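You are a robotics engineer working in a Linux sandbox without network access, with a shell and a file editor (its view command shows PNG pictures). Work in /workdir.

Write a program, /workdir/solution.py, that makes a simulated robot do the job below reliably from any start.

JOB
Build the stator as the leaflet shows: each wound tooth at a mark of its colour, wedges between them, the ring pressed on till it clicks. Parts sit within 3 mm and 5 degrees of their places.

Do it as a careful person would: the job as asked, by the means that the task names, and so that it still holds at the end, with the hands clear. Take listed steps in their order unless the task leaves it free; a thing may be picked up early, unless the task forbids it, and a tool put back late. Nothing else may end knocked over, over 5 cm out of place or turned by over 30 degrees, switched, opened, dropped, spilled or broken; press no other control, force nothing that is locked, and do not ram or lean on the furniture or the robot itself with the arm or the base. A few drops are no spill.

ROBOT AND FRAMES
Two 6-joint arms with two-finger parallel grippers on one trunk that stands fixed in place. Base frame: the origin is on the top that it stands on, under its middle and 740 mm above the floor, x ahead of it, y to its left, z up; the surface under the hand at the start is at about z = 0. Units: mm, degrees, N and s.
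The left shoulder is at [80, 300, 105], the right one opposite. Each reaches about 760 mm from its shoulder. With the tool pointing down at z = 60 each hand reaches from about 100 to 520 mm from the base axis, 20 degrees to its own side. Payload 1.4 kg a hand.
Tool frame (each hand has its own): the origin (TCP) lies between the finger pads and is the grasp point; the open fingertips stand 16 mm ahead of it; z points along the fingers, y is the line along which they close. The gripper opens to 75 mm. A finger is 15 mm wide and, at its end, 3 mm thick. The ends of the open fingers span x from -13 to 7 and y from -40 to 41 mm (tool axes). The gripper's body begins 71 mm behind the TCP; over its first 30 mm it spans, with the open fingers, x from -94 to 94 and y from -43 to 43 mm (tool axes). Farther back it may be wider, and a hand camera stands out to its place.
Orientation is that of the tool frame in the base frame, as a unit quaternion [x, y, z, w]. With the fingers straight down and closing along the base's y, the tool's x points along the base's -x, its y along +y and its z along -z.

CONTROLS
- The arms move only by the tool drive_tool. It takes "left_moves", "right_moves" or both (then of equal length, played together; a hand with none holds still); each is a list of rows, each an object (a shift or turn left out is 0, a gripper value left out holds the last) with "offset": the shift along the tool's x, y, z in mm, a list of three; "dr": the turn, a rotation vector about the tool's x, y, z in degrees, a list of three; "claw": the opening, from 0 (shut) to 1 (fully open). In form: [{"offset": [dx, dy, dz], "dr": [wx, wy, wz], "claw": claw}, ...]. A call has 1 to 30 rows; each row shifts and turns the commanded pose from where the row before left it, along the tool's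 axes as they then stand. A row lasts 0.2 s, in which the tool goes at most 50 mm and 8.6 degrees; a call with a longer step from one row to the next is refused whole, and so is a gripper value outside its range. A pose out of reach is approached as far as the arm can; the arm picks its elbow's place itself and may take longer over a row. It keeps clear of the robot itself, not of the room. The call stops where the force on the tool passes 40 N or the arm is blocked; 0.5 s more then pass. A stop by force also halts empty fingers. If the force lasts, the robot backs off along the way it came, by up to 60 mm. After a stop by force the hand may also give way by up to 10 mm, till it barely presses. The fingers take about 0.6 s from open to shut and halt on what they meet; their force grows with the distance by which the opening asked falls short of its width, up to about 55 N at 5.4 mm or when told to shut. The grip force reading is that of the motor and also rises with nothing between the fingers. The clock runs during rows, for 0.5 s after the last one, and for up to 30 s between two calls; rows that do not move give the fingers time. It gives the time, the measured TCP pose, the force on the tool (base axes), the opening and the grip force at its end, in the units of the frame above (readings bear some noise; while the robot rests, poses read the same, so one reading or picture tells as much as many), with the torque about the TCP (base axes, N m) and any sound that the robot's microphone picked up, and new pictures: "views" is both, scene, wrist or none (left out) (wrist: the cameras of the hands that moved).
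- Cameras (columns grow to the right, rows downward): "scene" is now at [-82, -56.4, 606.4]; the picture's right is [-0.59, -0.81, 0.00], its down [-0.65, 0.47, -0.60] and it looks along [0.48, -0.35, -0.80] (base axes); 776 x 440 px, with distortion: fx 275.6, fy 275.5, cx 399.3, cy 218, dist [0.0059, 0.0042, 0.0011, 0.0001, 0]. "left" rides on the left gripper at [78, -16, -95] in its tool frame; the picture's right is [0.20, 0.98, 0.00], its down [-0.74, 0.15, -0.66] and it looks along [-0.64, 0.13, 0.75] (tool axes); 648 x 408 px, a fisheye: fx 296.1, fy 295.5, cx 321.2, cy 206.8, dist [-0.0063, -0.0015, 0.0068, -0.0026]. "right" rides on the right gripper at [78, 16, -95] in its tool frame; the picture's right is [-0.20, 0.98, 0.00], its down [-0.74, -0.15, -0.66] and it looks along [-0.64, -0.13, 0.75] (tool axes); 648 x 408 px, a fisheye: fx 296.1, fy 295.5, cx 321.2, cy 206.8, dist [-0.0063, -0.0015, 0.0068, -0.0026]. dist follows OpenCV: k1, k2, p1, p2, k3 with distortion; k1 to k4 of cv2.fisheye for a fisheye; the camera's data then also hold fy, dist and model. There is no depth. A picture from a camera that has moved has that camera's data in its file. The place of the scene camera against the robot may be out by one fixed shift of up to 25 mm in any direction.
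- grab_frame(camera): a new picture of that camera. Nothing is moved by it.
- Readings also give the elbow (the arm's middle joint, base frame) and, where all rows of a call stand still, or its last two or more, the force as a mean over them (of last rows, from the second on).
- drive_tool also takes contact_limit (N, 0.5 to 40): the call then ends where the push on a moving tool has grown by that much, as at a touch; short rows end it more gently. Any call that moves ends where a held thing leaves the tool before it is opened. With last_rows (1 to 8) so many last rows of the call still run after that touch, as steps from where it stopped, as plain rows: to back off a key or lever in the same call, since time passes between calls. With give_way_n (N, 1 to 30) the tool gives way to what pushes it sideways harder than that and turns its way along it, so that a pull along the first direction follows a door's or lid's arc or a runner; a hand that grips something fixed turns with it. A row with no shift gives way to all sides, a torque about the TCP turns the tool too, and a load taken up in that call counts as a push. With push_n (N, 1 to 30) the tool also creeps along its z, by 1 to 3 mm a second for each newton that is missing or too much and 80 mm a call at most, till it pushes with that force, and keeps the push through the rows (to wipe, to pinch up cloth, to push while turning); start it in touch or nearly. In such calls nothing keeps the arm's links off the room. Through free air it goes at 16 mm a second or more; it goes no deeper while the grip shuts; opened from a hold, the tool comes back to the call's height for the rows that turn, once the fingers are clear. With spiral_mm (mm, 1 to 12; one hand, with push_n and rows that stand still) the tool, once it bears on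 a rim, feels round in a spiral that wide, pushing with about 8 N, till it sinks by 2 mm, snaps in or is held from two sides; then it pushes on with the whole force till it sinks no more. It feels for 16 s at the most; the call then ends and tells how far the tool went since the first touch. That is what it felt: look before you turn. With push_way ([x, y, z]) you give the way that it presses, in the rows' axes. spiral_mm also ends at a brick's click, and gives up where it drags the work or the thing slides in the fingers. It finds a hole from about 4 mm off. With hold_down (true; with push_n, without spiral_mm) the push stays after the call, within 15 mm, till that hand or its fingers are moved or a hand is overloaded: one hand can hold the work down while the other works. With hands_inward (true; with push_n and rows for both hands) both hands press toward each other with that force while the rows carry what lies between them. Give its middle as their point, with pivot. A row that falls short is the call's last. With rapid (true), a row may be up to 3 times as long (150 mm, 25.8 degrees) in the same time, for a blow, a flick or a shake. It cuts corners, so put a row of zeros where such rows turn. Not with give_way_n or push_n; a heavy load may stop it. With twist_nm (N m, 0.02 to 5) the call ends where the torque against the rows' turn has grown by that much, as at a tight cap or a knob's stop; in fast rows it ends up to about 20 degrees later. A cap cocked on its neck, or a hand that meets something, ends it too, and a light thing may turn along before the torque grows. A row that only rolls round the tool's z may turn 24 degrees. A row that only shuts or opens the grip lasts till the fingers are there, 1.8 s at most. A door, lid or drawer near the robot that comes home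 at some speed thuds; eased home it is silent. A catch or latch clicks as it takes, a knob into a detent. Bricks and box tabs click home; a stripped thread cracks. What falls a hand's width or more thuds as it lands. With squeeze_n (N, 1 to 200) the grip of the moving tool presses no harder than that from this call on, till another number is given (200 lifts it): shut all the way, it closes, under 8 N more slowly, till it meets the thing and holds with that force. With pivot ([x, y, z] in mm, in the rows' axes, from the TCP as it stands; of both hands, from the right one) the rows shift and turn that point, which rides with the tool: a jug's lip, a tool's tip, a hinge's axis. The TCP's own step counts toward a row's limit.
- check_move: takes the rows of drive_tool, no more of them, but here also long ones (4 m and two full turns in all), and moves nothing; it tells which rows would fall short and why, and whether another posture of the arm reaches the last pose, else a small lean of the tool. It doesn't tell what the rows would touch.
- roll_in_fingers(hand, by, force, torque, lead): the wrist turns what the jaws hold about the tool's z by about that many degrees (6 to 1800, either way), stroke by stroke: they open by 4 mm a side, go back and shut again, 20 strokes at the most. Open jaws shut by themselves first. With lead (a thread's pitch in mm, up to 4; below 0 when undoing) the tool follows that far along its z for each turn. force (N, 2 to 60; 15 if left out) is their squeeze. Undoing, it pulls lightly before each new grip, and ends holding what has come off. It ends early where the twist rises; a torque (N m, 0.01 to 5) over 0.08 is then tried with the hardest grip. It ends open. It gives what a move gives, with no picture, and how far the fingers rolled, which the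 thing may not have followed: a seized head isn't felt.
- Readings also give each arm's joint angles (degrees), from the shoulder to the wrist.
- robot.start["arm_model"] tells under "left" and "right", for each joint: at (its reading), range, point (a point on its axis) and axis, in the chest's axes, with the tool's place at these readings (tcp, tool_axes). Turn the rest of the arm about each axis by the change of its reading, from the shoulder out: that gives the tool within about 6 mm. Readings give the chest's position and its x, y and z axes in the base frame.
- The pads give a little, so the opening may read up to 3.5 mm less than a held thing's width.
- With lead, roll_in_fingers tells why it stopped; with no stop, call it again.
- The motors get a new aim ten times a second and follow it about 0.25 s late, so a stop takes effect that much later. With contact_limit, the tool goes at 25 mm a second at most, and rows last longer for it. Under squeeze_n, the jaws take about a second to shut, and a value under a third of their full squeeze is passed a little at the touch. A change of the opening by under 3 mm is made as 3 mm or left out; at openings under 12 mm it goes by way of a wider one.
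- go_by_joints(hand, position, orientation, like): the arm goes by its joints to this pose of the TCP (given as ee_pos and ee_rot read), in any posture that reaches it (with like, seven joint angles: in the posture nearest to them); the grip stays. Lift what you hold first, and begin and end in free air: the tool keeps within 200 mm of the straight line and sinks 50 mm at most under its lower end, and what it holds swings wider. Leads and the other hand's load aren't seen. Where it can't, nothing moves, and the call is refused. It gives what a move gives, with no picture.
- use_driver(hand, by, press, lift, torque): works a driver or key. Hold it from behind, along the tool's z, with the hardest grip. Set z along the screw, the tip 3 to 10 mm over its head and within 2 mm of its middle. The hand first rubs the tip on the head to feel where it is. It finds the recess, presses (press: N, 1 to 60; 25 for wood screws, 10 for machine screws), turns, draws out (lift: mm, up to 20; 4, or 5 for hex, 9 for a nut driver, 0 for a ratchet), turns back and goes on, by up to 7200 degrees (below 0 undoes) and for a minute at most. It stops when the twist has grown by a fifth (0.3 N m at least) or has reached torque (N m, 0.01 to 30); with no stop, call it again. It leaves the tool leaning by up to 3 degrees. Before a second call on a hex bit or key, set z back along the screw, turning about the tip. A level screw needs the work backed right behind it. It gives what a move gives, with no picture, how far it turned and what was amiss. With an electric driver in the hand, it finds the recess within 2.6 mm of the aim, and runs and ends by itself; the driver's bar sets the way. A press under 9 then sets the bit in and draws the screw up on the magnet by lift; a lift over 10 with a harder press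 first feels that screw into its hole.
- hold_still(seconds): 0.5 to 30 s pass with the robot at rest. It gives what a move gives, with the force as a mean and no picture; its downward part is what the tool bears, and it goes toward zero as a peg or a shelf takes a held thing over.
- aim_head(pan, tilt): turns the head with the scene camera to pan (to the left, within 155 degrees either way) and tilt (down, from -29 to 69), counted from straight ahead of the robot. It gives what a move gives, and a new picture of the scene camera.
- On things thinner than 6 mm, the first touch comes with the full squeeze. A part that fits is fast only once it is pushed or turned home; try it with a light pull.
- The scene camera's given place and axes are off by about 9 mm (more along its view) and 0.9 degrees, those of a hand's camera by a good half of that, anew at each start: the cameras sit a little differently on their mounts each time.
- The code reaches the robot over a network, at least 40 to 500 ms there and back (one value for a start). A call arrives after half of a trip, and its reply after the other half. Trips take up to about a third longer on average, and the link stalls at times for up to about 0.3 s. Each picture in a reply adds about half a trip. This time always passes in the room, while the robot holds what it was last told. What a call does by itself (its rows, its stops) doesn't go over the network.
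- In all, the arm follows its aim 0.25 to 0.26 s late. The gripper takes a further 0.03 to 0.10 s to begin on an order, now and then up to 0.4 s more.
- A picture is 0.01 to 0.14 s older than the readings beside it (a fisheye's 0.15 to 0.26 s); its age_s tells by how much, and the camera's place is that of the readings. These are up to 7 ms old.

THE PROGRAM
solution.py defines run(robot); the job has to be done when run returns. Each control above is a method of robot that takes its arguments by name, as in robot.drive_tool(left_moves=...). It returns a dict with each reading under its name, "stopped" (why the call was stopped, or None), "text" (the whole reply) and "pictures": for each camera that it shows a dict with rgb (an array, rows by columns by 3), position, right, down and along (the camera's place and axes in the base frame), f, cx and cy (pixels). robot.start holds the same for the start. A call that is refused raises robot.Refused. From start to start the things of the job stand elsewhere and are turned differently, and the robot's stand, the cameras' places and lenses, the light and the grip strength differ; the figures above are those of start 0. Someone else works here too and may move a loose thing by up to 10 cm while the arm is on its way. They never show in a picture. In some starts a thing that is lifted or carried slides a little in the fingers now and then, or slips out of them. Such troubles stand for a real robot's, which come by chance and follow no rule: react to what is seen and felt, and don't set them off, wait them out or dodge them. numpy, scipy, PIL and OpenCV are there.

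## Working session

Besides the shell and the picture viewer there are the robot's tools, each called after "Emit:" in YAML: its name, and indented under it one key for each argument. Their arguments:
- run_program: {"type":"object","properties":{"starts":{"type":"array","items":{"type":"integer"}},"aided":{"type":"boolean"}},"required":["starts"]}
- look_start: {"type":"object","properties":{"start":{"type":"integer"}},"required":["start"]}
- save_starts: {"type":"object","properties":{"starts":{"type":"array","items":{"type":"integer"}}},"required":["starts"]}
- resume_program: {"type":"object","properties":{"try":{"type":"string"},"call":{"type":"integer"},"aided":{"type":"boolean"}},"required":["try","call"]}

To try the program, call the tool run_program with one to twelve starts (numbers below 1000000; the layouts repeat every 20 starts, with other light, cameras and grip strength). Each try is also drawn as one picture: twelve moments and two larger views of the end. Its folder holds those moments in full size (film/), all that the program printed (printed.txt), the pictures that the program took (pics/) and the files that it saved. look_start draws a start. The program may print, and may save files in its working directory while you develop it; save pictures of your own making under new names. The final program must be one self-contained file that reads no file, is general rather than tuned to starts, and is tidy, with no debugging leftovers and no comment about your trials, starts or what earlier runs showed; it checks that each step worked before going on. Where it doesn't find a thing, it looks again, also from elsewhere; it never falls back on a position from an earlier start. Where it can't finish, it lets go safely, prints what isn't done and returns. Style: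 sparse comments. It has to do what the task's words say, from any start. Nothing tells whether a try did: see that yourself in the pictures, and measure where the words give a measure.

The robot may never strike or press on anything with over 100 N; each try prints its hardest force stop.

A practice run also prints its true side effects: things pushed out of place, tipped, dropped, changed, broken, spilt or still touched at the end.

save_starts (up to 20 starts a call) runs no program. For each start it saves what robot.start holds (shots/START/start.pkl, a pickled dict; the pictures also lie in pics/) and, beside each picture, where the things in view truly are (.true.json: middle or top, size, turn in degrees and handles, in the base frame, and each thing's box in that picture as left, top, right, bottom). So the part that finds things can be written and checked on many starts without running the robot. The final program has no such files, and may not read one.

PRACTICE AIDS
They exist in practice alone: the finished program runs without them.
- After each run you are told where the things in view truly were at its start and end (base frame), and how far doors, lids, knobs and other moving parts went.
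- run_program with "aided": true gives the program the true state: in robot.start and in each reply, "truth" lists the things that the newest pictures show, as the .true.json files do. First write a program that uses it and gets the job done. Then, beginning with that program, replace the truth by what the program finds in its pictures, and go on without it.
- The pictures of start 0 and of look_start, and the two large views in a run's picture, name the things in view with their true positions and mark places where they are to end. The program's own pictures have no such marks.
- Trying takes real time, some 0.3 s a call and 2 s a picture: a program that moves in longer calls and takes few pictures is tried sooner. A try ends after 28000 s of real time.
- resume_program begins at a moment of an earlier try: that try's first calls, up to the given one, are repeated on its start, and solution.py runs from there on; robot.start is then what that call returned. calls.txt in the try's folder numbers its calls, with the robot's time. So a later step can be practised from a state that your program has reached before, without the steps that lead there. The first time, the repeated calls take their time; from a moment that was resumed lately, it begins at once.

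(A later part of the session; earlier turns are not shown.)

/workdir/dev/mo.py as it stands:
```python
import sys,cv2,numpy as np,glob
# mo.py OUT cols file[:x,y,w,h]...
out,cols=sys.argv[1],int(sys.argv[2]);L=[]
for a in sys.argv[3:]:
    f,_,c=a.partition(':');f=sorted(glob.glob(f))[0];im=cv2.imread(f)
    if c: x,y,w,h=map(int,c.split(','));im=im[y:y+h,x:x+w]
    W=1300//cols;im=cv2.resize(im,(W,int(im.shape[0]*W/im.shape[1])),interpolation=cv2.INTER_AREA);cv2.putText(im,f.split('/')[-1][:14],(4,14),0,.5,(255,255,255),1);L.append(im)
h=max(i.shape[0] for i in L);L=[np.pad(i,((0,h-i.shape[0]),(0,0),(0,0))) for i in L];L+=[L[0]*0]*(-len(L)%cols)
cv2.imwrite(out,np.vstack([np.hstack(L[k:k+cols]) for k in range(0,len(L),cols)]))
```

```bash
cd /workdir; cat src/g_job.py
```

```text
# ---------------------------------------------------------------- the job

PATIENCE = 16  # tries without progress
KNOCKS = 3  # blocked journeys
SLIPS = [shift(x, 0, z + 10) @ turn('y', angle) @ shift(z=-10)  # how a part may have moved between the pads
         for x, z, angle in itertools.product((0, -5, 5), (0, -5, 5, 11), (0, -7, 7, -14, 14, -23, 23, -34, 34))]
ASTRAY = [shift(x, 0, z + 10) @ turn('y', angle) @ shift(z=-10)  # how a part may stand off its place
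          for x, z, angle in itertools.product((0, -8, 8, -19), range(0, 57, 7), (0, -8, 8, -18, 18, -30))]


def empty(seats):
    return [seat for seat in seats if not seat.filled]


class Job:
    def __init__(self, robot):
        self.robot, self.arms = robot, [Arm(robot, 'left'), Arm(robot, 'right')]
        self.frame, self.prepared = None, False
        self.mat = self.free = None
        self.rack, self.heading, self.screens = None, None, []
        self.votes = 0  # the evidence that the thick edges in the rack point along its heading
        self.loose, self.pockets = [], list(POCKETS)
        self.setbacks, self.mishaps = [], []
        self.reviewed, self.faults = False, []  # whether the stator is as it was last gone over, and what was amiss
        self.presses = itertools.count()
        self.steps = [[Seat(kind, slot) for slot in SLOTS[first::3]] for first, kind in enumerate(TEETH)]
        self.steps.append([Seat(WEDGES, turn('z', 20 + 40 * k) @ shift(57.2, 0, FLOOR)) for k in range(9)])
        self.steps.append([Seat(RINGS, shift(z=55.5))])

    # ------------------------------------------------------------ what is where

    @property
    def housing(self):
        return self.frame.housing()

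    @property
    def clicked(self):
        return self.steps[-1][0].filled and any('snap' in arm.heard for arm in self.arms)

    def stator(self, housing=None, skip=None):
        housing = self.housing if housing is None else housing
        return [(seat.kind.shape, housing @ seat.pose) for step in self.steps for seat in step
                if seat.filled and seat is not skip]

    def fixed(self):
        return [(HOUSING, self.housing)] + self.stator()

    def bodies(self, skip=None):
        loose = [(part.kind.shape, part.pose) for part in self.loose if part is not skip]
        return self.fixed() + self.screens + [(RACK, self.rack)] * (self.rack is not None) + loose

    def place_rack(self, M):
        if M is not None:
            self.loose += [Part(WEDGES, None, pocket) for pocket in self.pockets]
            self.move_rack(M if self.heading is None or M[:3, 0] @ self.heading > 0 else M @ turn('z', 180))

    def move_rack(self, M):
        self.rack, self.heading = M, M[:3, 0]
        for part in self.loose:
            if part.pocket is not None:
                part.pose = M @ part.pocket @ turn('z', 180 * (self.votes < 0))

    def forget(self):
        """Forgets where the loose parts are, but for those in the rack."""
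        self.loose = [part for part in self.loose if part.pocket is not None]

    def add(self, part):
        self.loose = [other for other in self.loose if other.pocket is not None or not part.overlaps(other)] + [part]

    def strike(self, part):
        self.loose.remove(part)
        self.pockets = [pocket for pocket in self.pockets if pocket is not part.pocket]

    def scene(self):
        picture = self.robot.grab_frame(camera='scene')['pictures']['scene']
        return View(picture, camera_pose(picture))

    def prepare(self):
        for arm in self.arms:
            learnt = arm.learn_mount()
            arm.park()
            if not (learnt or arm.learn_mount()):
                raise Trouble(f'the {arm.hand} hand does not see its fingers')
        for pan in (0, 40, -40, None):
            fit = find_housing(self.scene())
            if fit.score > 0.3:
                break
            if pan is None:
                raise Trouble('the housing is not in sight')
            self.robot.aim_head(pan=pan, tilt=55)
        self.frame = Frame(self.arms, fit.pose)
        for arm in sorted(self.arms, key=lambda arm: np.linalg.norm(arm.base - fit.pose[:3, 3])):
            self.acquaint(self.use(arm))
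        self.prepared = True

    def viewpoint(self, arm, point, roll=0, distance=130):
        """A pose from which the hand's camera sees a point."""
        point = np.array(point, float)
        for back in range(distance, 500, 30):
            M = shift(*point) @ turn('z', bearing(point - arm.base) + roll) @ DOWN @ shift(z=-back)
            M = arm.leaning(M, 60, point)
            if M is not None and M[2, 3] > CLEAR + 35 and not crowding(arm, M) and arm.leeway(arm.solve(M)) > 50:
                return M
        raise Trouble('a place is out of sight')

    def acquaint(self, arm):
        """Learns an arm's joint offsets from how it sees the housing."""
        seen = 0
        for roll in (-70, 0, 70):
            arm.travel(self.viewpoint(arm, apply(self.housing, (0, 0, 40)), roll, 150), 75)
            view = arm.look()
            fit = find_housing(view, self.stator())
            if fit.score > 0.4:
                self.frame.learn(arm, view, fit)
                seen += 1
        if not seen:
            raise Trouble(f'the {arm.hand} hand does not see the housing')

    def use(self, arm):
        for other in self.arms:
            if other is not arm:
                other.park()
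        return arm

    def nearest(self, point):
        return min(self.arms, key=lambda arm: np.linalg.norm(arm.base - point))

    def parts(self, kind):
        return [part for part in self.loose if part.kind is kind]

    def failures(self, part):
        """The picks that came to nothing at a part's place; None stands for a try that did not get that far."""
        return [pick for spot, pick in self.setbacks if np.linalg.norm(part.middle - spot) < 25]

    def fallen_in(self, part):
        return in_housing(part.middle, self.fixed())

    def missing(self):
        """The kinds of which fewer parts are known than are needed."""
        return [step[0].kind for step in self.steps if len(empty(step)) > len(self.parts(step[0].kind))]

    def notice(self, view, kinds, region):
        """Takes over the loose parts that a picture shows in a region of the ground."""
        region, others = region & self.mat & ~disc(self.housing[:2, 3], 95), self.fixed()
        if WEDGES in kinds and self.rack is None and self.pockets:
            self.place_rack(find_rack(view, self.pockets, region, others))
        if self.rack is not None:
            others += [(RACK, self.rack)] + [(WEDGE, part.pose) for part in self.loose if part.pocket is not None]
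        sought = [kind for kind in kinds if kind is not WEDGES or WEDGES in self.missing()]
        for part in find_loose(view, sought, region, others):
            self.add(part)

    def survey(self, kind):
        """Finds the loose parts anew, at least one of the given kind."""
        for arm in self.arms:
            arm.park()
        view = self.scene()
        fit = find_housing(view, self.stator())
        if fit.score > 0.25:
            view.camera = shift(*self.housing[:3, 3] - fit.pose[:3, 3]) @ view.camera
        self.mat, self.free = find_mat(view), view.overhead(GROUND, 0, view.maps[MAT]) > 0.3
        self.screens = self.arms[0].screens = self.arms[1].screens = find_screens(view, self.mat)
        self.forget()
        self.notice(view, self.missing(), self.mat)
        note('survey', self, view)
        if not (self.mishaps and kind in self.missing() and kind is not RINGS and self.look_inside(kind)):
            self.search(kind)

    def look_inside(self, kind):
        """Whether a part has newly turned up in the housing, be it fallen in or in a seat."""
        middle, others = apply(self.housing, (0, 0, 30)), self.fixed()
        arm = self.use(self.nearest(middle))
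        for roll in (-80, 80, 0):
            arm.travel(self.viewpoint(arm, middle, roll, 100), 75)
            view = arm.look()
            strays = [part for part in find_loose(view, [kind], disc(middle, 66), others)
                      if self.fallen_in(part) and room(part.middle[None], others) > 3]
            note('inside', view, strays, self, kind)
            for part in strays:
                for seat in empty(itertools.chain(*self.steps)):
                    spot = apply(self.housing @ seat.pose, kind.shape.middle)
                    if seat.kind is kind and kind.upright(part.pose) and np.linalg.norm(part.middle - spot) < 8:
                        seat.filled, self.reviewed = True, False
                        self.confirm(arm, seat)
                        return True
                self.add(part)
                return len(self.failures(part)) < 3
        return False

    def search(self, kind):
        """Looks with the hands' cameras, first where things went wrong and then all over the mat."""
        def wanted():
            return all(len(self.failures(part)) > 2 for part in self.parts(kind))

        def scan(arm):
            view = arm.look()
            self.notice(view, self.missing(), disc(view.camera[:2, 3], 450))
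            note('search', self, view)

        rack = [self.rack[:3, 3]] if kind is WEDGES and self.rack is not None else []
        for roll, spot in itertools.product((-60, 60), rack + self.mishaps[:-4:-1]):
            with contextlib.suppress(Trouble):
                if wanted():
                    arm = self.use(self.nearest(spot))
                    arm.travel(self.viewpoint(arm, spot, roll, 160), 75)
                    scan(arm)
        hint = np.mean([part.middle for part in self.loose if part.kind in TEETH] + [self.housing[:3, 3]], 0)
        lookouts = [(arm.base + apply(turn('z', yaw + roll / 4.5), (300, 0, 0)), arm, np.r_[yaw, LOOKOUT, roll])
                    for arm in self.arms for yaw in (-55, -18, 18, 55) for roll in (-90, 90)]
        for spot, arm, q in sorted(lookouts, key=lambda each: np.linalg.norm(each[0] - hint)):
            if wanted() and self.mat[disc(spot, 120)].any() and arm.leeway(q) > 50:
                self.use(arm).withdraw(q)
                scan(arm)

    def inspect(self, arm, part):
        """Brings the poses of a part and of its neighbours up to date from the hand's camera."""
        view, spot = arm.look(), part.middle
        if part.pocket is not None:
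            return self.inspect_rack(view, part)
        worth, M = locate(view, part.kind, spot, 35, self.bodies(part))
        note('inspect', view, part, worth, M)
        self.loose.remove(part)
        self.notice(view, {part.kind, *[step[0].kind for step in self.steps[:3] if empty(step)]}, disc(spot, 140))
        if worth < max(part.kind.least, 0.25 if M is None or abs(M[2, 2]) > 0.9 else 0.15):
            others = [other for other in self.parts(part.kind) if other.pocket is None]
            found = min(others, key=lambda other: np.linalg.norm(other.middle - spot), default=None)
            if found is None or np.linalg.norm(found.middle - spot) > 140:
                raise Trouble(f'the {part.kind.name} is not where it was')
            M = found.pose
        self.update(view, part, M)

    def update(self, view, part, M):
        """Gives a part a new pose, with a tooth's cap at the end that the pictures speak for."""
        agreement, part.pose = M[:3, 2] @ part.pose[:3, 2], M
        self.add(part)
        if part.kind.capped:
            evidence = cap_evidence(view, part.kind, M, self.bodies(part)) + part.trust * agreement
            note('cap', view, part, M, evidence, self)
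            part.pose, part.trust = M @ part.kind.twins[int(evidence < 0)], min(abs(evidence), 100)

    def see_end(self, arm, part):
        """Looks at a tooth from beyond one of its ends, where the cap or the bare winding shows."""
        axis, found = part.pose[:3, 2], []
        for side, roll in itertools.product((120, -120), range(-90, 91, 45)):
            with contextlib.suppress(Trouble):
                M = self.viewpoint(arm, part.middle + side * axis * (1, 1, 0), roll, 110)
                camera = M @ arm.mount
                found.append((np.abs([axis, camera[:3, 2]] @ unit(part.middle - camera[:3, 3])).sum(), M))
        if found:
            arm.travel(max(found, key=lambda each: each[0])[1], 75)
            view, guesses = arm.look(), [part.pose @ twin for twin in part.kind.twins]
            self.update(view, part, match(view, part.kind.shape, guesses, 20, self.bodies(part))[0][1])

    def inspect_rack(self, view, part):
        shapes, others = [rack_shape(self.pockets, yaw) for yaw in (0, 180)], self.fixed()
        guess = match(view, shapes[0], [self.rack @ turn('z', yaw) for yaw in (0, -6, 6)], 40, others)[0][1]
        fits = [Fit([(view, shape)], guess, (10, 10, 4, 1, 1, 5), others) for shape in shapes]
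        if max(fit.score for fit in fits) < 0.35:
            self.rack, self.loose = None, []
            raise Trouble('the rack is not where it was')
        self.votes += fits[0].score - fits[1].score
        self.move_rack(fits[int(self.votes < 0)].pose)
        fit = Fit([(view, WEDGE)], part.pose, (2, 2, 1, 1, 1, 3), self.bodies(part), (5, 3, 2))
        note('rack', view, part, fit, fits, shapes[int(self.votes < 0)], self)
        if fit.score < 0.4:
            self.strike(part)
            raise Trouble('a wedge is not in its pocket')
        part.pose = fit.pose

    # ------------------------------------------------------------ choosing

    def direct(self, part, seats):
        """For each seat, the cost of bringing the part there, or else onto its foot, with one plain pick."""
        costs = np.full(len(seats), 40.0)
        for pick, (k, seat) in itertools.product(picks(self.arms, part, self.bodies(part), True), enumerate(seats)):
            if pick.cost < costs[k] and part.kind.standable(pick.hold):
                onward = placing(pick.arm, part.kind, pick.hold, self.housing @ seat.pose)[0] if pick.final else RELAY
                costs[k] = min(costs[k], pick.cost + pick.arm.parked + onward)
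        return costs

    def choose(self, seats):
        """The next part and its seat, such that the other parts find seats too."""
        parts = self.parts(seats[0].kind)
        if not parts:
            raise Trouble(f'no {seats[0].kind.name} in sight')
        costs = np.array([self.direct(part, seats) + 25 * len(self.failures(part)) - 60 * self.fallen_in(part)
                          for part in parts])
        i, j = min(zip(*linear_sum_assignment(costs)), key=lambda pair: costs[pair])
        return parts[i], seats[j]

    def spots(self, part):
        """Free places on the mat to put a part down, those between the arms first."""
        gap = cv2.distanceTransform(np.uint8(cv2.medianBlur(np.uint8(self.free), 5)), cv2.DIST_L2, 5) * CELL
        circles = [(post, 130) for post in POSTS]
        for shape, M in self.bodies(part):
            if shape is LEAFLET:
                circles += [(apply(M, (40, y, 0)), 130) for y in range(-200, 201, 100)]
< truncated lines 300-608 >
...ool, TIP, 1.5)
        home = arm.joints(shift(z=-height) @ tool)
        for force in (0, 10, 0):
            press([arm], [home], force)
            note('pushed', height, (apply(tool, TIP) - apply(arm.pose, TIP)), arm.reply[arm.hand + '_ft_force'])
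        arm.rise()
        arm.grip(50)

    def find_ring(self, arm):
        """The housing's pose as the arm sees it, and the ring's pose on it."""
        view, seat = arm.look(), self.steps[-1][0]
        housing = self.fit_housing(view)
        place = housing.pose if housing.score > 0.4 else self.housing
        others = [(HOUSING, place)] + self.stator(place, seat)
        ring = Fit([(view, RING)], place @ seat.pose, (4, 4, 3, 2, 2, 0.1), others)
        note('ring', view, housing, ring, seat, self)
        return place, ring.pose if ring.score > 0.3 else None

    def press_ring(self):
        """Presses with both hands at opposite points, since one alone only tips the ring."""
        self.review()
        for arm in self.arms:
            arm.park()
        ring, postures = self.housing @ self.steps[-1][0].pose, []
        choices = stances(self.arms, ring, self.stator(skip=self.steps[-1][0]))
        if not choices:
            raise Trouble('the ring is out of reach')
        for arm, tool in zip(self.arms, choices[next(self.presses) % len(choices)]):
            arm.travel(arm.pose_at(arm.joints(shift(z=32) @ tool, apply(tool, TIP) + (0, 0, 32))), 40)
            place, seen = self.find_ring(arm)
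            seen = place @ self.steps[-1][0].pose if seen is None else seen
            tool = shift(*apply(seen @ inv(ring) @ tool, TIP) - apply(tool, TIP)) @ tool
            arm.grip(0)
            arm.slide(shift(z=6) @ tool, 10, TIP)
            arm.settle(shift(z=5) @ tool, TIP, 1.5)
            postures.append(arm.joints(tool))
            note('stance', arm.hand, tilt(arm.pose @ DOWN), arm.q, apply(inv(seen) @ arm.pose, TIP))
        for force in (1, 4, 8, 12, 16, 20):
            reply = press(self.arms, postures, force)
            note('press', force, *[np.r_[apply(arm.pose, TIP) - apply(arm.pose_at(q), TIP), reply[arm.hand + '_ft_force']] for arm, q in zip(self.arms, postures)], reply.get('heard'))
            if self.clicked or reply['stopped']:
                break
        if not reply['stopped']:
            press(self.arms, postures, 0)
        for arm in self.arms:
            arm.rise()
        for arm in self.arms[::-1]:
            arm.park()

    def put_down(self, arm, seats=()):
        """Leaves the held part on the mat, best where it can be taken for one of the seats."""
        part = arm.held
        for _, there in self.stopovers(part, arm, arm.hold, seats):
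            tool = there @ inv(arm.hold)
            above = arm.leaning(shift(z=40) @ tool)
            if above is not None and arm.possible(arm.route(above) + [arm.joints(tool)]):
                break
        else:
            raise Trouble(f'there is no room to put the {part.kind.name} down')
        note('stand', there[:2, 3], tilt(there), tilt(tool @ DOWN))
        arm.travel(above)
        self.measure(arm, arm.look())
        tool = there @ inv(arm.hold)
        arm.slide(shift(z=max(-6, 2 - apply(tool, PALM)[:, 2].min())) @ tool, 6)
        part.pose, part.pocket = there, None
        self.loose.append(part)
        self.release(arm, 16)

    def let_go(self, arm):
        """Leaves what a hand holds on the mat."""
        try:
            arm.rise()
            self.put_down(arm)
        except Trouble:
            note('trouble', 'cannot put down', self)
            for spot in self.spots(arm.held) if arm.held else ():
                middle = apply(arm.pose @ arm.hold, arm.held.kind.shape.middle)
                tool = shift(*spot - middle[:2], 5 - arm.lowest(arm.pose)[2]) @ arm.pose
                if arm.solve(tool) is not None and arm.move(arm.route(tool)):
                    break
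        finally:
            if arm.held:
                self.release(arm, 16)

    def shove(self, part):
        """Pushes a part that cannot be gripped into the open, with the shut fingers."""
        arm, start, _ = self.sweep(part, self.arms)
        self.use(arm).travel(arm.pose_at(arm.climb(start)[-1]), 60)
        self.inspect(arm, part)
        arm, start, end = self.sweep(part, [arm])
        arm.travel(arm.pose_at(arm.climb(start)[-1]), 0)
        arm.slide(shift(z=30) @ start, 15, TIP)
        arm.settle(shift(z=30) @ start, TIP, 2)
        arm.slide(start, 8, TIP)
        note('shove', start[:3, 3], end[:3, 3], apply(arm.pose, TIP) - apply(start, TIP), arm.reply[arm.hand + '_ft_force'])
        arm.slide(end, 8, TIP)
        note('shove', apply(arm.pose, TIP) - apply(end, TIP), arm.reply[arm.hand + '_ft_force'])
        arm.slide(shift(*(start - end)[:3, 3] / 5) @ end, 8, TIP)
        arm.rise()
        self.forget()

    def sweep(self, part, arms):
        """An arm, and the poses between which its fingertips push a part clear."""
        obstacles, corners, found = self.bodies(part) + FEET, apply(part.pose, part.kind.shape.corners), []
        least = min(0, room(corners, obstacles))  # the part itself shows how far the obstacles are misplaced
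        for heading, arm in itertools.product(range(0, 360, 30), arms):
            frame = shift(*part.middle[:2], min(part.heights[0] + 14, part.middle[2])) @ turn('z', heading)
            way = frame[:3, 0] * 70
            spot = (part.middle + way)[:2]
            merit = (sum(room(corners + way * share, obstacles, 40) for share in (0.2, 0.5, 0.8)) + min(spot[0], 120)
                     + min(distance_matrix([spot], POSTS).min(), 200) - max(np.linalg.norm(spot - arm.base[:2]), 400)) / 3
            behind = frame @ shift(apply(inv(frame), corners)[:, 0].min() - 14)
            frames = [behind @ turn('x', side) @ turn('y', lean) @ turn('z', yaw)
                      for side in (0, 22, -22, 40, -40) for lean in (0, -20) for yaw in (90, -90)]
            for cost, tool in fingering(arm, frames):
                points = apply(tool, hand_points(0))
                gap = min(room(points + way * share, obstacles) for share in (0, 0.5, 1))
                if gap > least + 3 and room(points, [(part.kind.shape, part.pose)]) > 3:
                    found.append((cost / 2 + crowding(arm, tool) - min(gap, 8) - merit, arm, tool, shift(*way) @ tool))
        for _, arm, start, end in sorted(found, key=lambda each: each[0]):
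            path = [arm.solve(start), arm.solve(end)]
            if (all(q is not None and arm_clear(arm, q, self.bodies(part)) for q in path)
                    and self.use(arm).possible(arm.route(start) + path + arm.climb(end))):
                return arm, start, end
        raise Trouble(f'the {part.kind.name} is out of reach')

    def advance(self):
        """Moves one part on: into its seat, or to where it can be taken better."""
        seats = next(filter(None, map(empty, self.steps)))
        if seats[0].kind is RINGS:
            self.review()
        if not self.parts(seats[0].kind):
            self.survey(seats[0].kind)
            if any(seat.filled for seat in seats):
                return None
        part, seat = self.choose(seats)
        movable = part.pocket is None and part.kind is not RINGS and not self.fallen_in(part)
        self.setbacks.append((part.middle, None))
        if movable and len(self.failures(part)) % 3 == 0:
            return self.shove(part)
        arm, seat = self.take(part, seat, seats)
        self.setbacks.pop()
        return self.put_down(arm, seats) if seat is None else self.insert(arm, seat)

    def persist(self, action, progress, goal):
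        """Repeats an action until the progress reaches the goal, starting afresh after any trouble."""
        best, idle, reason = progress(), 0, 'there is no progress'
        while progress() < goal:
            if sum(arm.knocks for arm in self.arms) > KNOCKS:
                raise Trouble('the arms keep meeting something')
            if idle == PATIENCE:
                raise Trouble(reason)
            try:
                action()
            except Trouble as trouble:
                note('trouble', trouble, self)
                reason = str(trouble)
                self.mishaps += [arm.pose[:3, 3] * (1, 1, 0) for arm in self.arms if not arm.parked]
                for arm in self.arms:
                    if arm.held:
                        with contextlib.suppress(Trouble):
                            self.let_go(arm)
                self.forget()
            best, idle = max(best, progress()), 0 if progress() > best else idle + 1

    def build(self):
        self.persist(self.prepare, lambda: self.prepared, True)
        seats = list(itertools.chain(*self.steps))
        self.persist(self.advance, lambda: sum(seat.filled for seat in seats), len(seats))
        self.persist(self.press_ring, lambda: self.clicked, True)
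        self.reviewed = False
        self.persist(self.review, lambda: self.reviewed, True)
        if self.faults:
            raise Trouble('a part does not stay in its place')

    def undone(self):
        wanting = [f'{len(empty(step))} x {step[0].kind.name} to set' for step in self.steps if empty(step)]
        wanting += [f'a {seat.kind.name} to seat better' for seat in self.faults if seat.filled]
        return ', '.join(wanting + ['the ring to press home'] * (not self.clicked)) or 'the last check'


class Entry:
    """Brings a held part into its seat. Heights are those of the part's nose."""

    def __init__(self, job, arm, seat, housing):
        self.job, self.arm, self.seat, self.kind, self.housing = job, arm, seat, seat.kind, housing
        self.top, self.bottom = arm.clear - 4 + self.kind.nose[2], apply(seat.pose, self.kind.nose)[2]
        self.aside = 0  # how far to the side it aims

    def sight(self):
        before, self.housing = self.arm.hold, self.job.sight(self.arm)
        if placing(self.arm, self.kind, self.arm.hold, self.housing @ self.seat.pose)[0] == np.inf:
            raise Trouble(f'the {self.kind.name} lies wrongly in the fingers')
        if twist(before, self.arm.hold) > 60:
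            self.arm.travel(self.aim(self.top))
            self.housing = self.job.sight(self.arm)

    def aim(self, height, outward=0.0):
        goal = self.housing @ self.seat.pose @ shift(outward, self.aside, height - self.bottom)
        return self.arm.pose_at(self.arm.joints(goal @ inv(self.arm.hold), apply(goal, self.kind.nose)))

    def slide(self, height, outward, speed):
        self.arm.slide(self.aim(height, outward), speed, apply(self.arm.hold, self.kind.nose))

    def settle(self, height, outward, within, up=3.0):
        return self.arm.settle(self.aim(height, outward), apply(self.arm.hold, self.kind.nose), within, up)

    def nose(self):
        """How far the nose is out from its place, how far aside, and how deep in the mouth."""
        x, y, z = moved(inv(self.housing @ self.seat.pose) @ self.arm.pose @ self.arm.hold, self.kind.nose)
        note('down', self)
        return x, y, self.kind.mouth - self.bottom - z

    def depth(self):
        return self.nose()[2]

    def deepest(self):
        """How low the nose can go before the fingers meet the stator."""
        fingers = apply(inv(self.arm.hold), finger_points(self.arm.span))[:, 2].min()
        return max(self.kind.mouth + 2 + self.kind.nose[2] - fingers, self.bottom)

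    def engaged(self):
        """Whether the dovetail is so deep in its slot that the tooth may be let go."""
        outward, aside, depth = self.nose()
        return depth > 9 and abs(outward) < 5 and abs(aside) < 9 and tilt(self.arm.pose @ self.arm.hold) < 9

    def feel(self):
        self.arm.drive(still(3), push_n=8, spiral_mm=4, push_way=(-self.arm.pose[2, :3]).tolist())
        self.arm.lag = np.zeros(6)

    def tooth(self):
        self.settle(100, -1.5, 1.5, 5)
        self.slide(RIM + 8, 0.5, 15)
        if not self.settle(RIM + 7, 0.5, 1.5):
            return False
        self.sight()
        self.settle(RIM + 7, 0, 0.8, 4)
        self.slide(self.deepest(), 0, 6)
        if not self.engaged() and self.depth() > 0:
            self.feel()
        return self.engaged()

    def wedge(self):
        """The thin edge is lowered outside the teeth and slid in between them, which parts them."""
        outside = 22
        self.slide(84, outside, 15)
        self.settle(83, outside, 1.5)
        self.sight()
        self.settle(83, outside, 1.2, 4)
        self.slide(66.5, outside, 8)
        if not self.settle(66.5, outside, 3, 1.5):
            return False
        for height, speed in ((66.5, 6), (54, 6), (36, 10), (0, 10)):
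            self.slide(max(height, self.deepest()), 0, speed)
            outward, aside, depth = self.nose()
            if self.arm.bears() or np.hypot(outward, aside) > 7:
                return depth > 30
        return depth > 15

    def recentre(self, error):
        """Takes a standing wedge by its top and moves it to the middle of its slot."""
        arm, home, outward = self.arm, self.housing @ self.seat.pose, moved(error, WEDGES.crown)[0]
        frame, arm.span, _, _ = WEDGES.grips[0]
        arm.hold = min((inv(frame @ turn('z', flip) @ DOWN @ PAD) for flip in (0, 180)),
                       key=lambda hold: abs(inverse(arm.hand, home @ inv(hold))[5]))
        low = self.deepest()
        arm.travel(self.aim(low + 18, outward), arm.span + 12)
        self.settle(low + 14, outward, 1.5)
        self.slide(low, outward, 6)
        self.settle(low - 0.5, outward, 2, 1.2)
        miss = apply(inv(home) @ arm.pose, TIP) - apply(inv(home) @ self.aim(low, outward), TIP)
        note('regrip', miss)
        if (np.abs(miss) > (5, 4, 3)).any():
            return arm.rise()
        arm.grip(0, 15)
        if abs(arm.width - arm.span) < 4:
            arm.grip(0)
            x, _, z = (inv(home) @ arm.pose @ arm.hold)[:3, 3] + (-0.8 * outward, 0, self.bottom)
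            if tilt(error) > 2.5:  # its foot is caught between the teeth
                self.slide(z + 45, x, 8)
                note('lifted', self)
            self.slide(z + 3, x, 6)
            self.settle(z + 2, x, 0.7, 1.5)
        note('regrip', arm.width, self.depth())
        self.job.release(arm, max(9, arm.span + 7 - arm.width))

    def ring(self):
        self.slide(90, 0, 15)
        self.settle(88, 0, 1.0)
        self.sight()
        self.slide(71, 0, 10)
        self.sight()
        if not self.settle(69, 0, 0.8):
            return False
        self.slide(56, 0, 6)
        if self.depth() < 2:
            self.feel()
        return self.depth() > 2


def run(robot):
    job = Job(robot)
    try:
        job.build()
    except Trouble as trouble:
        print(f'Not done: {job.undone()}; {trouble}.')
    note('end', job)
    for arm in job.arms:
        try:
            arm.park()
        except Trouble as trouble:
            print(f'Not done: {trouble}.')
```

```bash
cd /workdir; args=""; for n in 1054 1042 1044 1046 1048 1050 1053 1056 1057 1051 1040 1058; do f=$(ls runs/071_start$n/pics/*.png | sort -V | tail -n 1); args="$args $f:100,0,450,330"; done; echo $args; python dev/mo.py /tmp/m.png 4 $args; ls runs/071_start1058/film; for n in 1046 1050 1058; do grep -n -B2 -A3 hold_still runs/071_start$n/calls.txt | cut -c1-140; echo; done
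```

```text
runs/071_start1054/pics/724_right.png:100,0,450,330 runs/071_start1042/pics/654_left.png:100,0,450,330 runs/071_start1044/pics/928_left.png:100,0,450,330 runs/071_start1046/pics/1118_left.png:100,0,450,330 runs/071_start1048/pics/713_left.png:100,0,450,330 runs/071_start1050/pics/713_left.png:100,0,450,330 runs/071_start1053/pics/1009_left.png:100,0,450,330 runs/071_start1056/pics/983_right.png:100,0,450,330 runs/071_start1057/pics/827_left.png:100,0,450,330 runs/071_start1051/pics/1061_left.png:100,0,450,330 runs/071_start1040/pics/657_right.png:100,0,450,330 runs/071_start1058/pics/2324_right.png:100,0,450,330
00_0s.png
01_77s.png
02_168s.png
03_342s.png
04_648s.png
05_886s.png
06_1217s.png
07_1619s.png
08_1891s.png
09_2121s.png
10_2266s.png
11_2622s.png
146-146 248.4 s drive_tool
147-147 250.2 s drive_tool
148:148 251.8 s hold_still
149-149 255.0 s drive_tool
150-150 255.1 s grab_frame
151-151 263.3 s drive_tool
--
198-198 352.1 s drive_tool
199-199 353.9 s drive_tool
200:200 355.5 s hold_still
201-201 359.7 s drive_tool
202-202 359.8 s grab_frame
203-203 368.1 s drive_tool

139-139 216.8 s drive_tool
140-140 218.3 s drive_tool
141:141 220.0 s hold_still
142-142 223.6 s drive_tool
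143-143 223.7 s grab_frame
144-144 227.7 s check_move

62-62 110.5 s drive_tool
63-63 112.7 s drive_tool
64:64 114.3 s hold_still
65-65 118.8 s drive_tool
66-66 118.9 s grab_frame
67-67 130.6 s drive_tool
--
444-444 652.3 s drive_tool
445-445 653.5 s drive_tool
446:446 655.1 s hold_still
447-447 659.4 s drive_tool
448-448 659.5 s grab_frame
449-449 660.7 s drive_tool
```

View /tmp/m.png

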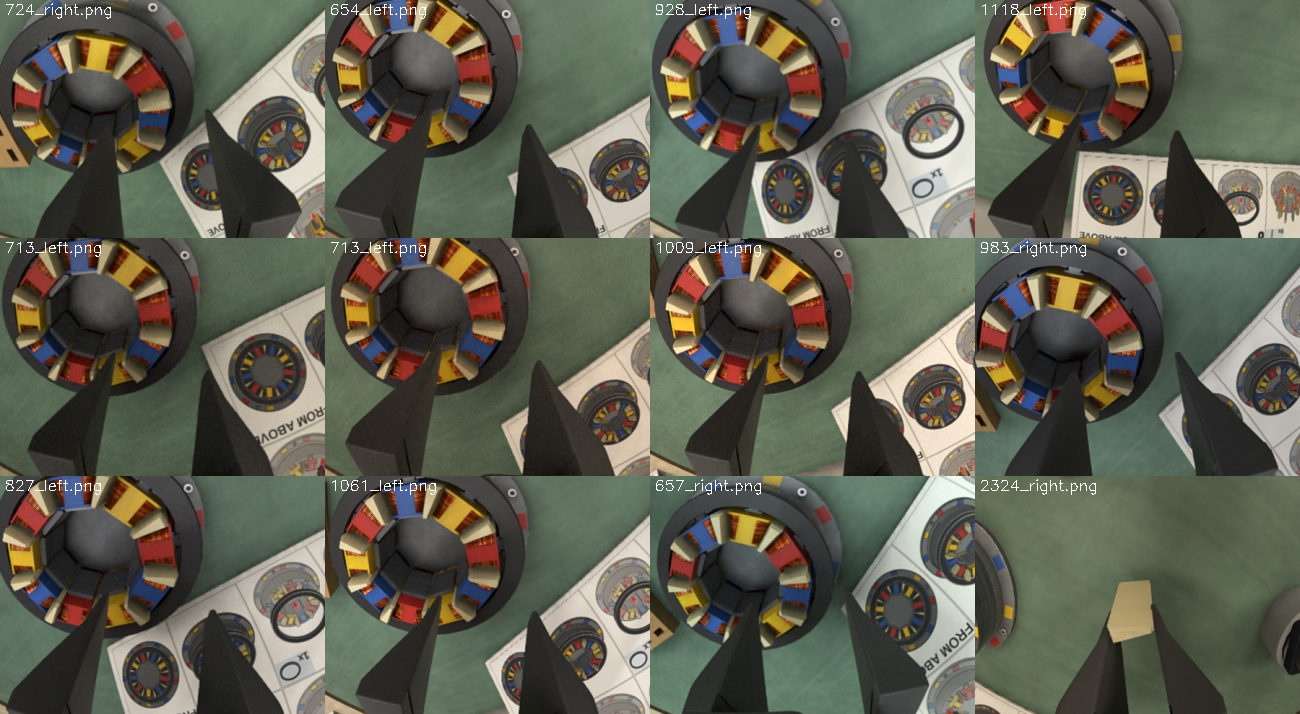

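View /workdir/runs/071_start1058/film.png

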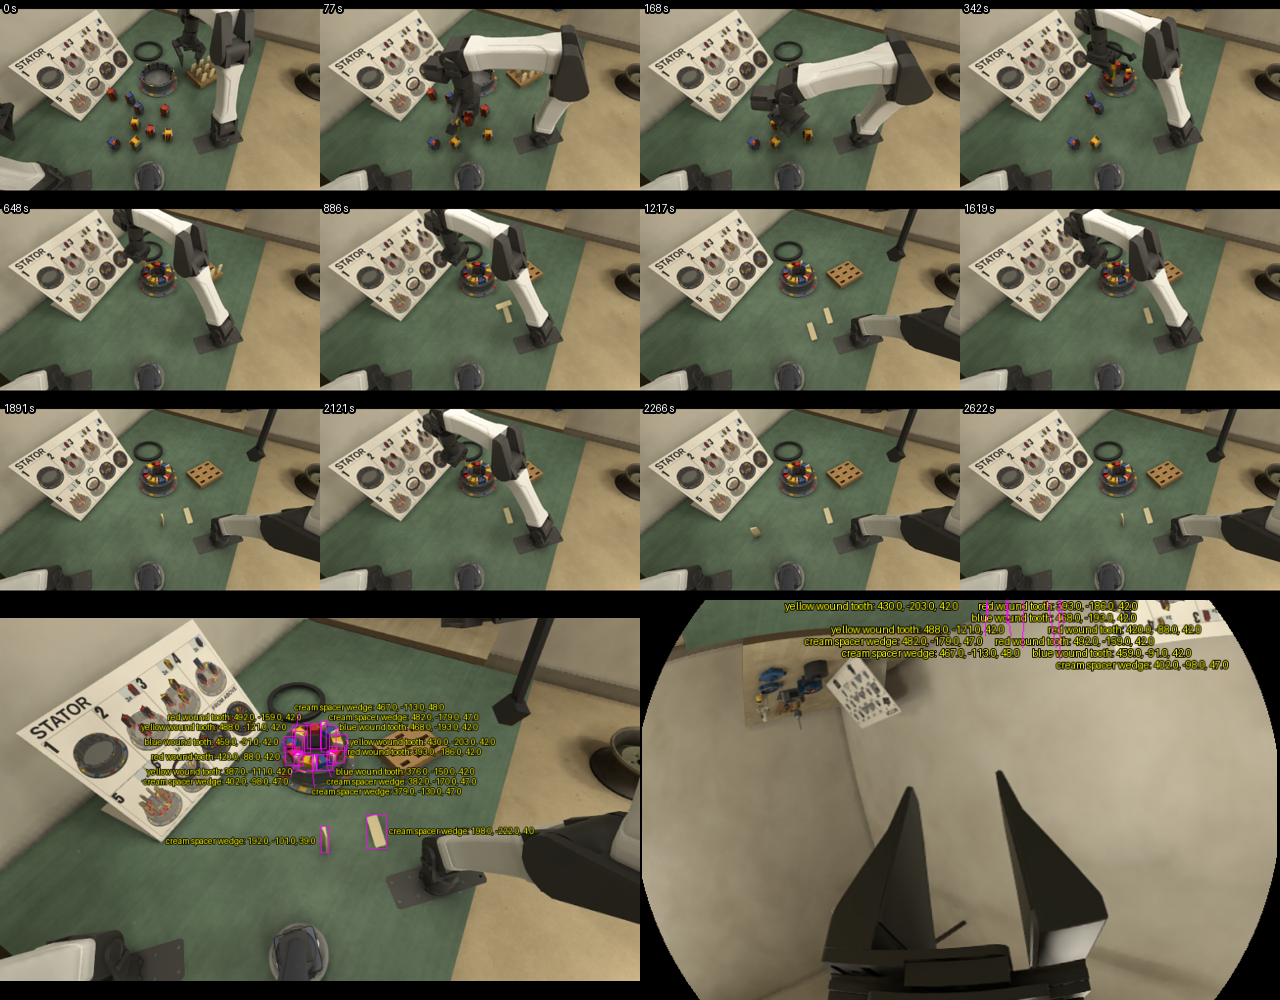

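```bash
cd /workdir; sed -n 298,470p src/g_job.py
```

```text
            if shape is LEAFLET:
                circles += [(apply(M, (40, y, 0)), 130) for y in range(-200, 201, 100)]
            elif shape is not WALL:
                circles.append((apply(M, shape.middle), 0.8 * shape.radius))
        for middle, radius in circles:
            gap = np.minimum(gap, np.linalg.norm(GROUND - middle[:2], axis=2) - radius)
        reach = np.array([np.linalg.norm(GROUND - arm.base[:2], axis=2) for arm in self.arms])
        merit = np.minimum(gap, 90) - np.maximum(reach.max(0) - 420, 0) / 10 + 100
        merit *= (gap > 0.8 * part.kind.shape.radius + 10) & (reach.min(0) < 430) & (GROUND[..., 0] > 100)
        return list(itertools.islice(peaks(merit, 1, 60), 14))

    def stands(self, part, arm, hold):
        """Poses on the mat in which the arm can leave a part, upright if the hold allows, each with its cost."""
        kind, obstacles, posts = part.kind, self.bodies(part), [POLE, arm.base[:2] * (1, -1)]
        lying = [rest @ twin for rest, twin in itertools.product(kind.rests, kind.twins) if abs(rest[2, 2]) < 0.9]
        rests, flattest = (kind.equals[:2], -0.4) if kind.standable(hold) else (lying, -0.7)
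        for spot, rest, yaw in itertools.product(self.spots(part), rests, range(0, 360, 30)):
            there = shift(*spot) @ turn('z', yaw) @ rest
            tool = there @ inv(hold)
            q = arm.solve(tool) if tool[2, 2] < flattest else None
            if q is None or crowding(arm, tool) or distance_matrix(bulk(arm.hand, q)[5:, :2], posts).min() < 130:
                continue
            points = apply(tool, hand_points(55))
            if points[:, 2].min() > -1 and room(points, obstacles) > 8 and arm_clear(arm, q, obstacles):
                yield strain(q), there

    def stopovers(self, part, arm, hold, seats):
        """The stands, ranked by how well the part can be taken from there for one of the seats."""
        found = []
        for cost, there in itertools.islice(self.stands(part, arm, hold), 60):
            found.append((cost + (self.direct(Part(part.kind, there), seats).min() if seats else 0), there))
            if sum(each[0] < 5 for each in found) > 3:
                break
        return sorted(found, key=lambda each: each[0])

    def plan(self, part, seat, seats, last):
        """A pick, like the last one if that will do, and the seat it leads to; None if it leads to the table."""
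        rounds = [(self.arms, margin) for margin in (14, 7, 0)]
        for arms, margin in rounds if last is None else [([last.arm], 14), *rounds]:
            found = self.cheapest(part, seat, seats, last, arms, margin)
            if found:
                return found
        raise Trouble(f'no way to bring a {part.kind.name} to its place')

    def cheapest(self, part, seat, seats, last, arms, margin):
        relay, failed = RELAY * (2 if part.kind is WEDGES else 1), self.failures(part)
        queue = [(pick.cost + 12 * sum(pick.like(other, 25) for other in failed)
                  + (pick.arm.parked if last is None else 15 * (not pick.like(last)) + 10 * (pick.arm is not last.arm)),
                  k, pick, None, None) for k, pick in enumerate(picks(arms, part, self.bodies(part)))]
        heapq.heapify(queue)
        while queue:
            total, k, pick, cost, goal = heapq.heappop(queue)
            if cost is None:
                costs = [placing(pick.arm, part.kind, pick.hold, self.housing @ each.pose)[0] + 8 * (each is not seat)
                         if pick.final else np.inf for each in seats]
                detour = relay * (1 if part.kind.standable(pick.hold) else 2 + abs(pick.hold[2, 2]))
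                heapq.heappush(queue, (total + min(*costs, detour), k, pick, min(costs), seats[np.argmin(costs)]))
            elif self.feasible(part, pick, min(4, margin) if pick.like(last) else margin):
                stands = self.stopovers(part, pick.arm, pick.hold, seats) if cost > relay else []
                if stands and stands[0][0] + relay < cost:
                    return pick, None
                if cost < np.inf:
                    return pick, goal
        return None

    def feasible(self, part, pick, margin):
        """Whether the arm reaches all the way and keeps a margin from the robot's own body."""
        arm = pick.arm
        away = np.r_[min((pick.tool[:2, 3] - spot for spot in POSTS), key=np.linalg.norm), 0]
        cramped = np.linalg.norm(away) < 150 and part.pocket is None
        try:
            ready = self.ready(pick)
            pick.way_out = way_out(pick, part, unit(away) * cramped, self.bodies(part))
            path = arm.line(ready, pick.tool) + pick.way_out
            route = arm.route(ready)
        except Trouble:
            return False
        if not all(arm_clear(arm, q, self.bodies(part)) for q in arm.climb(ready) + path):
            return False
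        if distance_matrix([ready[:2, 3], pick.tool[:2, 3]], POSTS).min() > 250:
            return True
        nearer = [inverse(arm.hand, shift(*-unit(away) * margin) @ arm.pose_at(q)) for q in path]
        return self.use(arm).possible(route + path + list(np.clip(nearer, LOWEST, HIGHEST - 2)))

    # ------------------------------------------------------------ handling

    @staticmethod
    def ready(pick):
        back = (CLEAR - 5 - apply(pick.tool, (0, 0, 16))[2]) / -pick.tool[2, 2]
        return pick.arm.pose_at(pick.arm.joints(pick.tool @ shift(z=-back), apply(pick.tool, (0, 0, 16 - back))))

    def approach(self, part, pick):
        """Sets the open fingers round a part."""
        arm, tool, (ground, top) = pick.arm, pick.tool, part.heights
        over = tool @ shift(z=tool[2, 3] - top - 24)
        over = arm.pose_at(arm.joints(over, apply(over, TIP)))
        arm.slide(over, opening=pick.opening)
        low = top - part.middle[2] < 28
        if low:  # it was last seen from far above
            view, shape, others = arm.look(), part.kind.shape, self.bodies(part)
            share, guess = match(view, shape, [part.pose], 15, others)[0]
            fit = Fit([(view, shape)], guess, resting(part.kind, guess), others, (12, 8, 5, 3, 2))
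            note('closer', view, part, fit, share)
            if share < 0.1 and fit.score < 0.3:
                raise Trouble(f'the {part.kind.name} is no longer there')
            if fit.score > 0.4:
                miss = shift(*(apply(fit.pose @ inv(part.pose) @ tool, TIP) - apply(tool, TIP))[:2])
                over, tool = miss @ over, miss @ tool
        arm.settle(over, TIP, 2.0, 5)
        if part.flat:  # its thin edge would slide under a fingertip that is off the ground
            arm.touch_down(tool, ground, 8)
            return
        if part.kind is RINGS:  # held too deep, a fingertip would rest on the housing
            tool = shift(z=arm.touch_down(tool, 0, 15)) @ tool
        arm.slide(tool, 8 if low else 15)
        if not arm.settle(tool, (0, 0, 10), 2.0, 2.5) and arm.pose[2, 3] > tool[2, 3] + 4:
            raise Trouble(f'a finger has landed on the {part.kind.name}')

    def take(self, part, seat, seats):
        pick = None
        for looks in range(6):
            pick, goal = self.plan(part, seat, seats, pick)
            arm, ready = pick.arm, self.ready(pick)
            note('plan', part, pick, goal, self)
            if looks and np.linalg.norm(arm.pose[:3, 3] - ready[:3, 3]) < 8 + 4 * looks and twist(arm.pose, ready) < 12:
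                break
            self.use(arm).travel(ready, pick.opening)
            self.inspect(arm, part)
            if part.kind.capped and part.trust < 60 and not looks:
                self.see_end(arm, part)
        else:
            raise Trouble(f'the {part.kind.name} cannot be made out')
        self.setbacks[-1] = part.middle, pick
        self.approach(part, pick)
        arm.grip(0)
        note('grip', arm, pick)
        if abs(arm.width - pick.width) > 5:
            arm.grip(pick.opening)
            raise Trouble(f'the {part.kind.name} was not gripped')
        self.strike(part)
        arm.held, arm.hold, arm.span = part, pick.hold, arm.width
        arm.move(pick.way_out)
        arm.rise()
        return arm, goal

    def measure(self, arm, view):
        """Finds out how the part lies in the fingers."""
        kind, others = arm.held.kind, self.fixed()
        fit = Fit([(view, kind.shape)], arm.pose @ arm.hold, (3, 3, 4, 3, 3, 3), others)
        for hold in [arm.hold] + [arm.hold @ turn('z', 180)] * (kind is not RINGS):  # it may be back to front
            if fit.score < kind.crisp:
                fit = likeliest(view, kind.shape, fit, [arm.pose @ slip @ hold for slip in SLIPS], others, 1.15)
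        note('held', view, arm, fit, self)
        if fit.score > 0.3:
            arm.hold = inv(arm.pose) @ fit.pose
        return fit.score > 0.3

    def fit_housing(self, view, *others):
        shape, others = HOUSING, [*self.stator(), *others]
        if self.steps[-1][0].filled:  # the ring hides the marks on the rim
            shape, others = WOUND, [(each, M) for each, M in others if each in (WEDGE, RING)]
        return Fit([(view, shape)], self.housing, (5, 5, 5, 0.7, 0.7, 0.7), others)

    def sight(self, arm):
        """Measures the held part and the housing in one picture; returns the housing's pose as the arm sees it."""
        view = arm.look()
        if not self.measure(arm, view):
            raise Trouble(f'the {arm.held.kind.name} cannot be made out in the fingers')
        fit = self.fit_housing(view, (arm.held.kind.shape, arm.pose @ arm.hold))
        note('sight', view, arm, fit, self)
        return fit.pose if fit.score > 0.4 else self.housing

    def insert(self, arm, seat):
```

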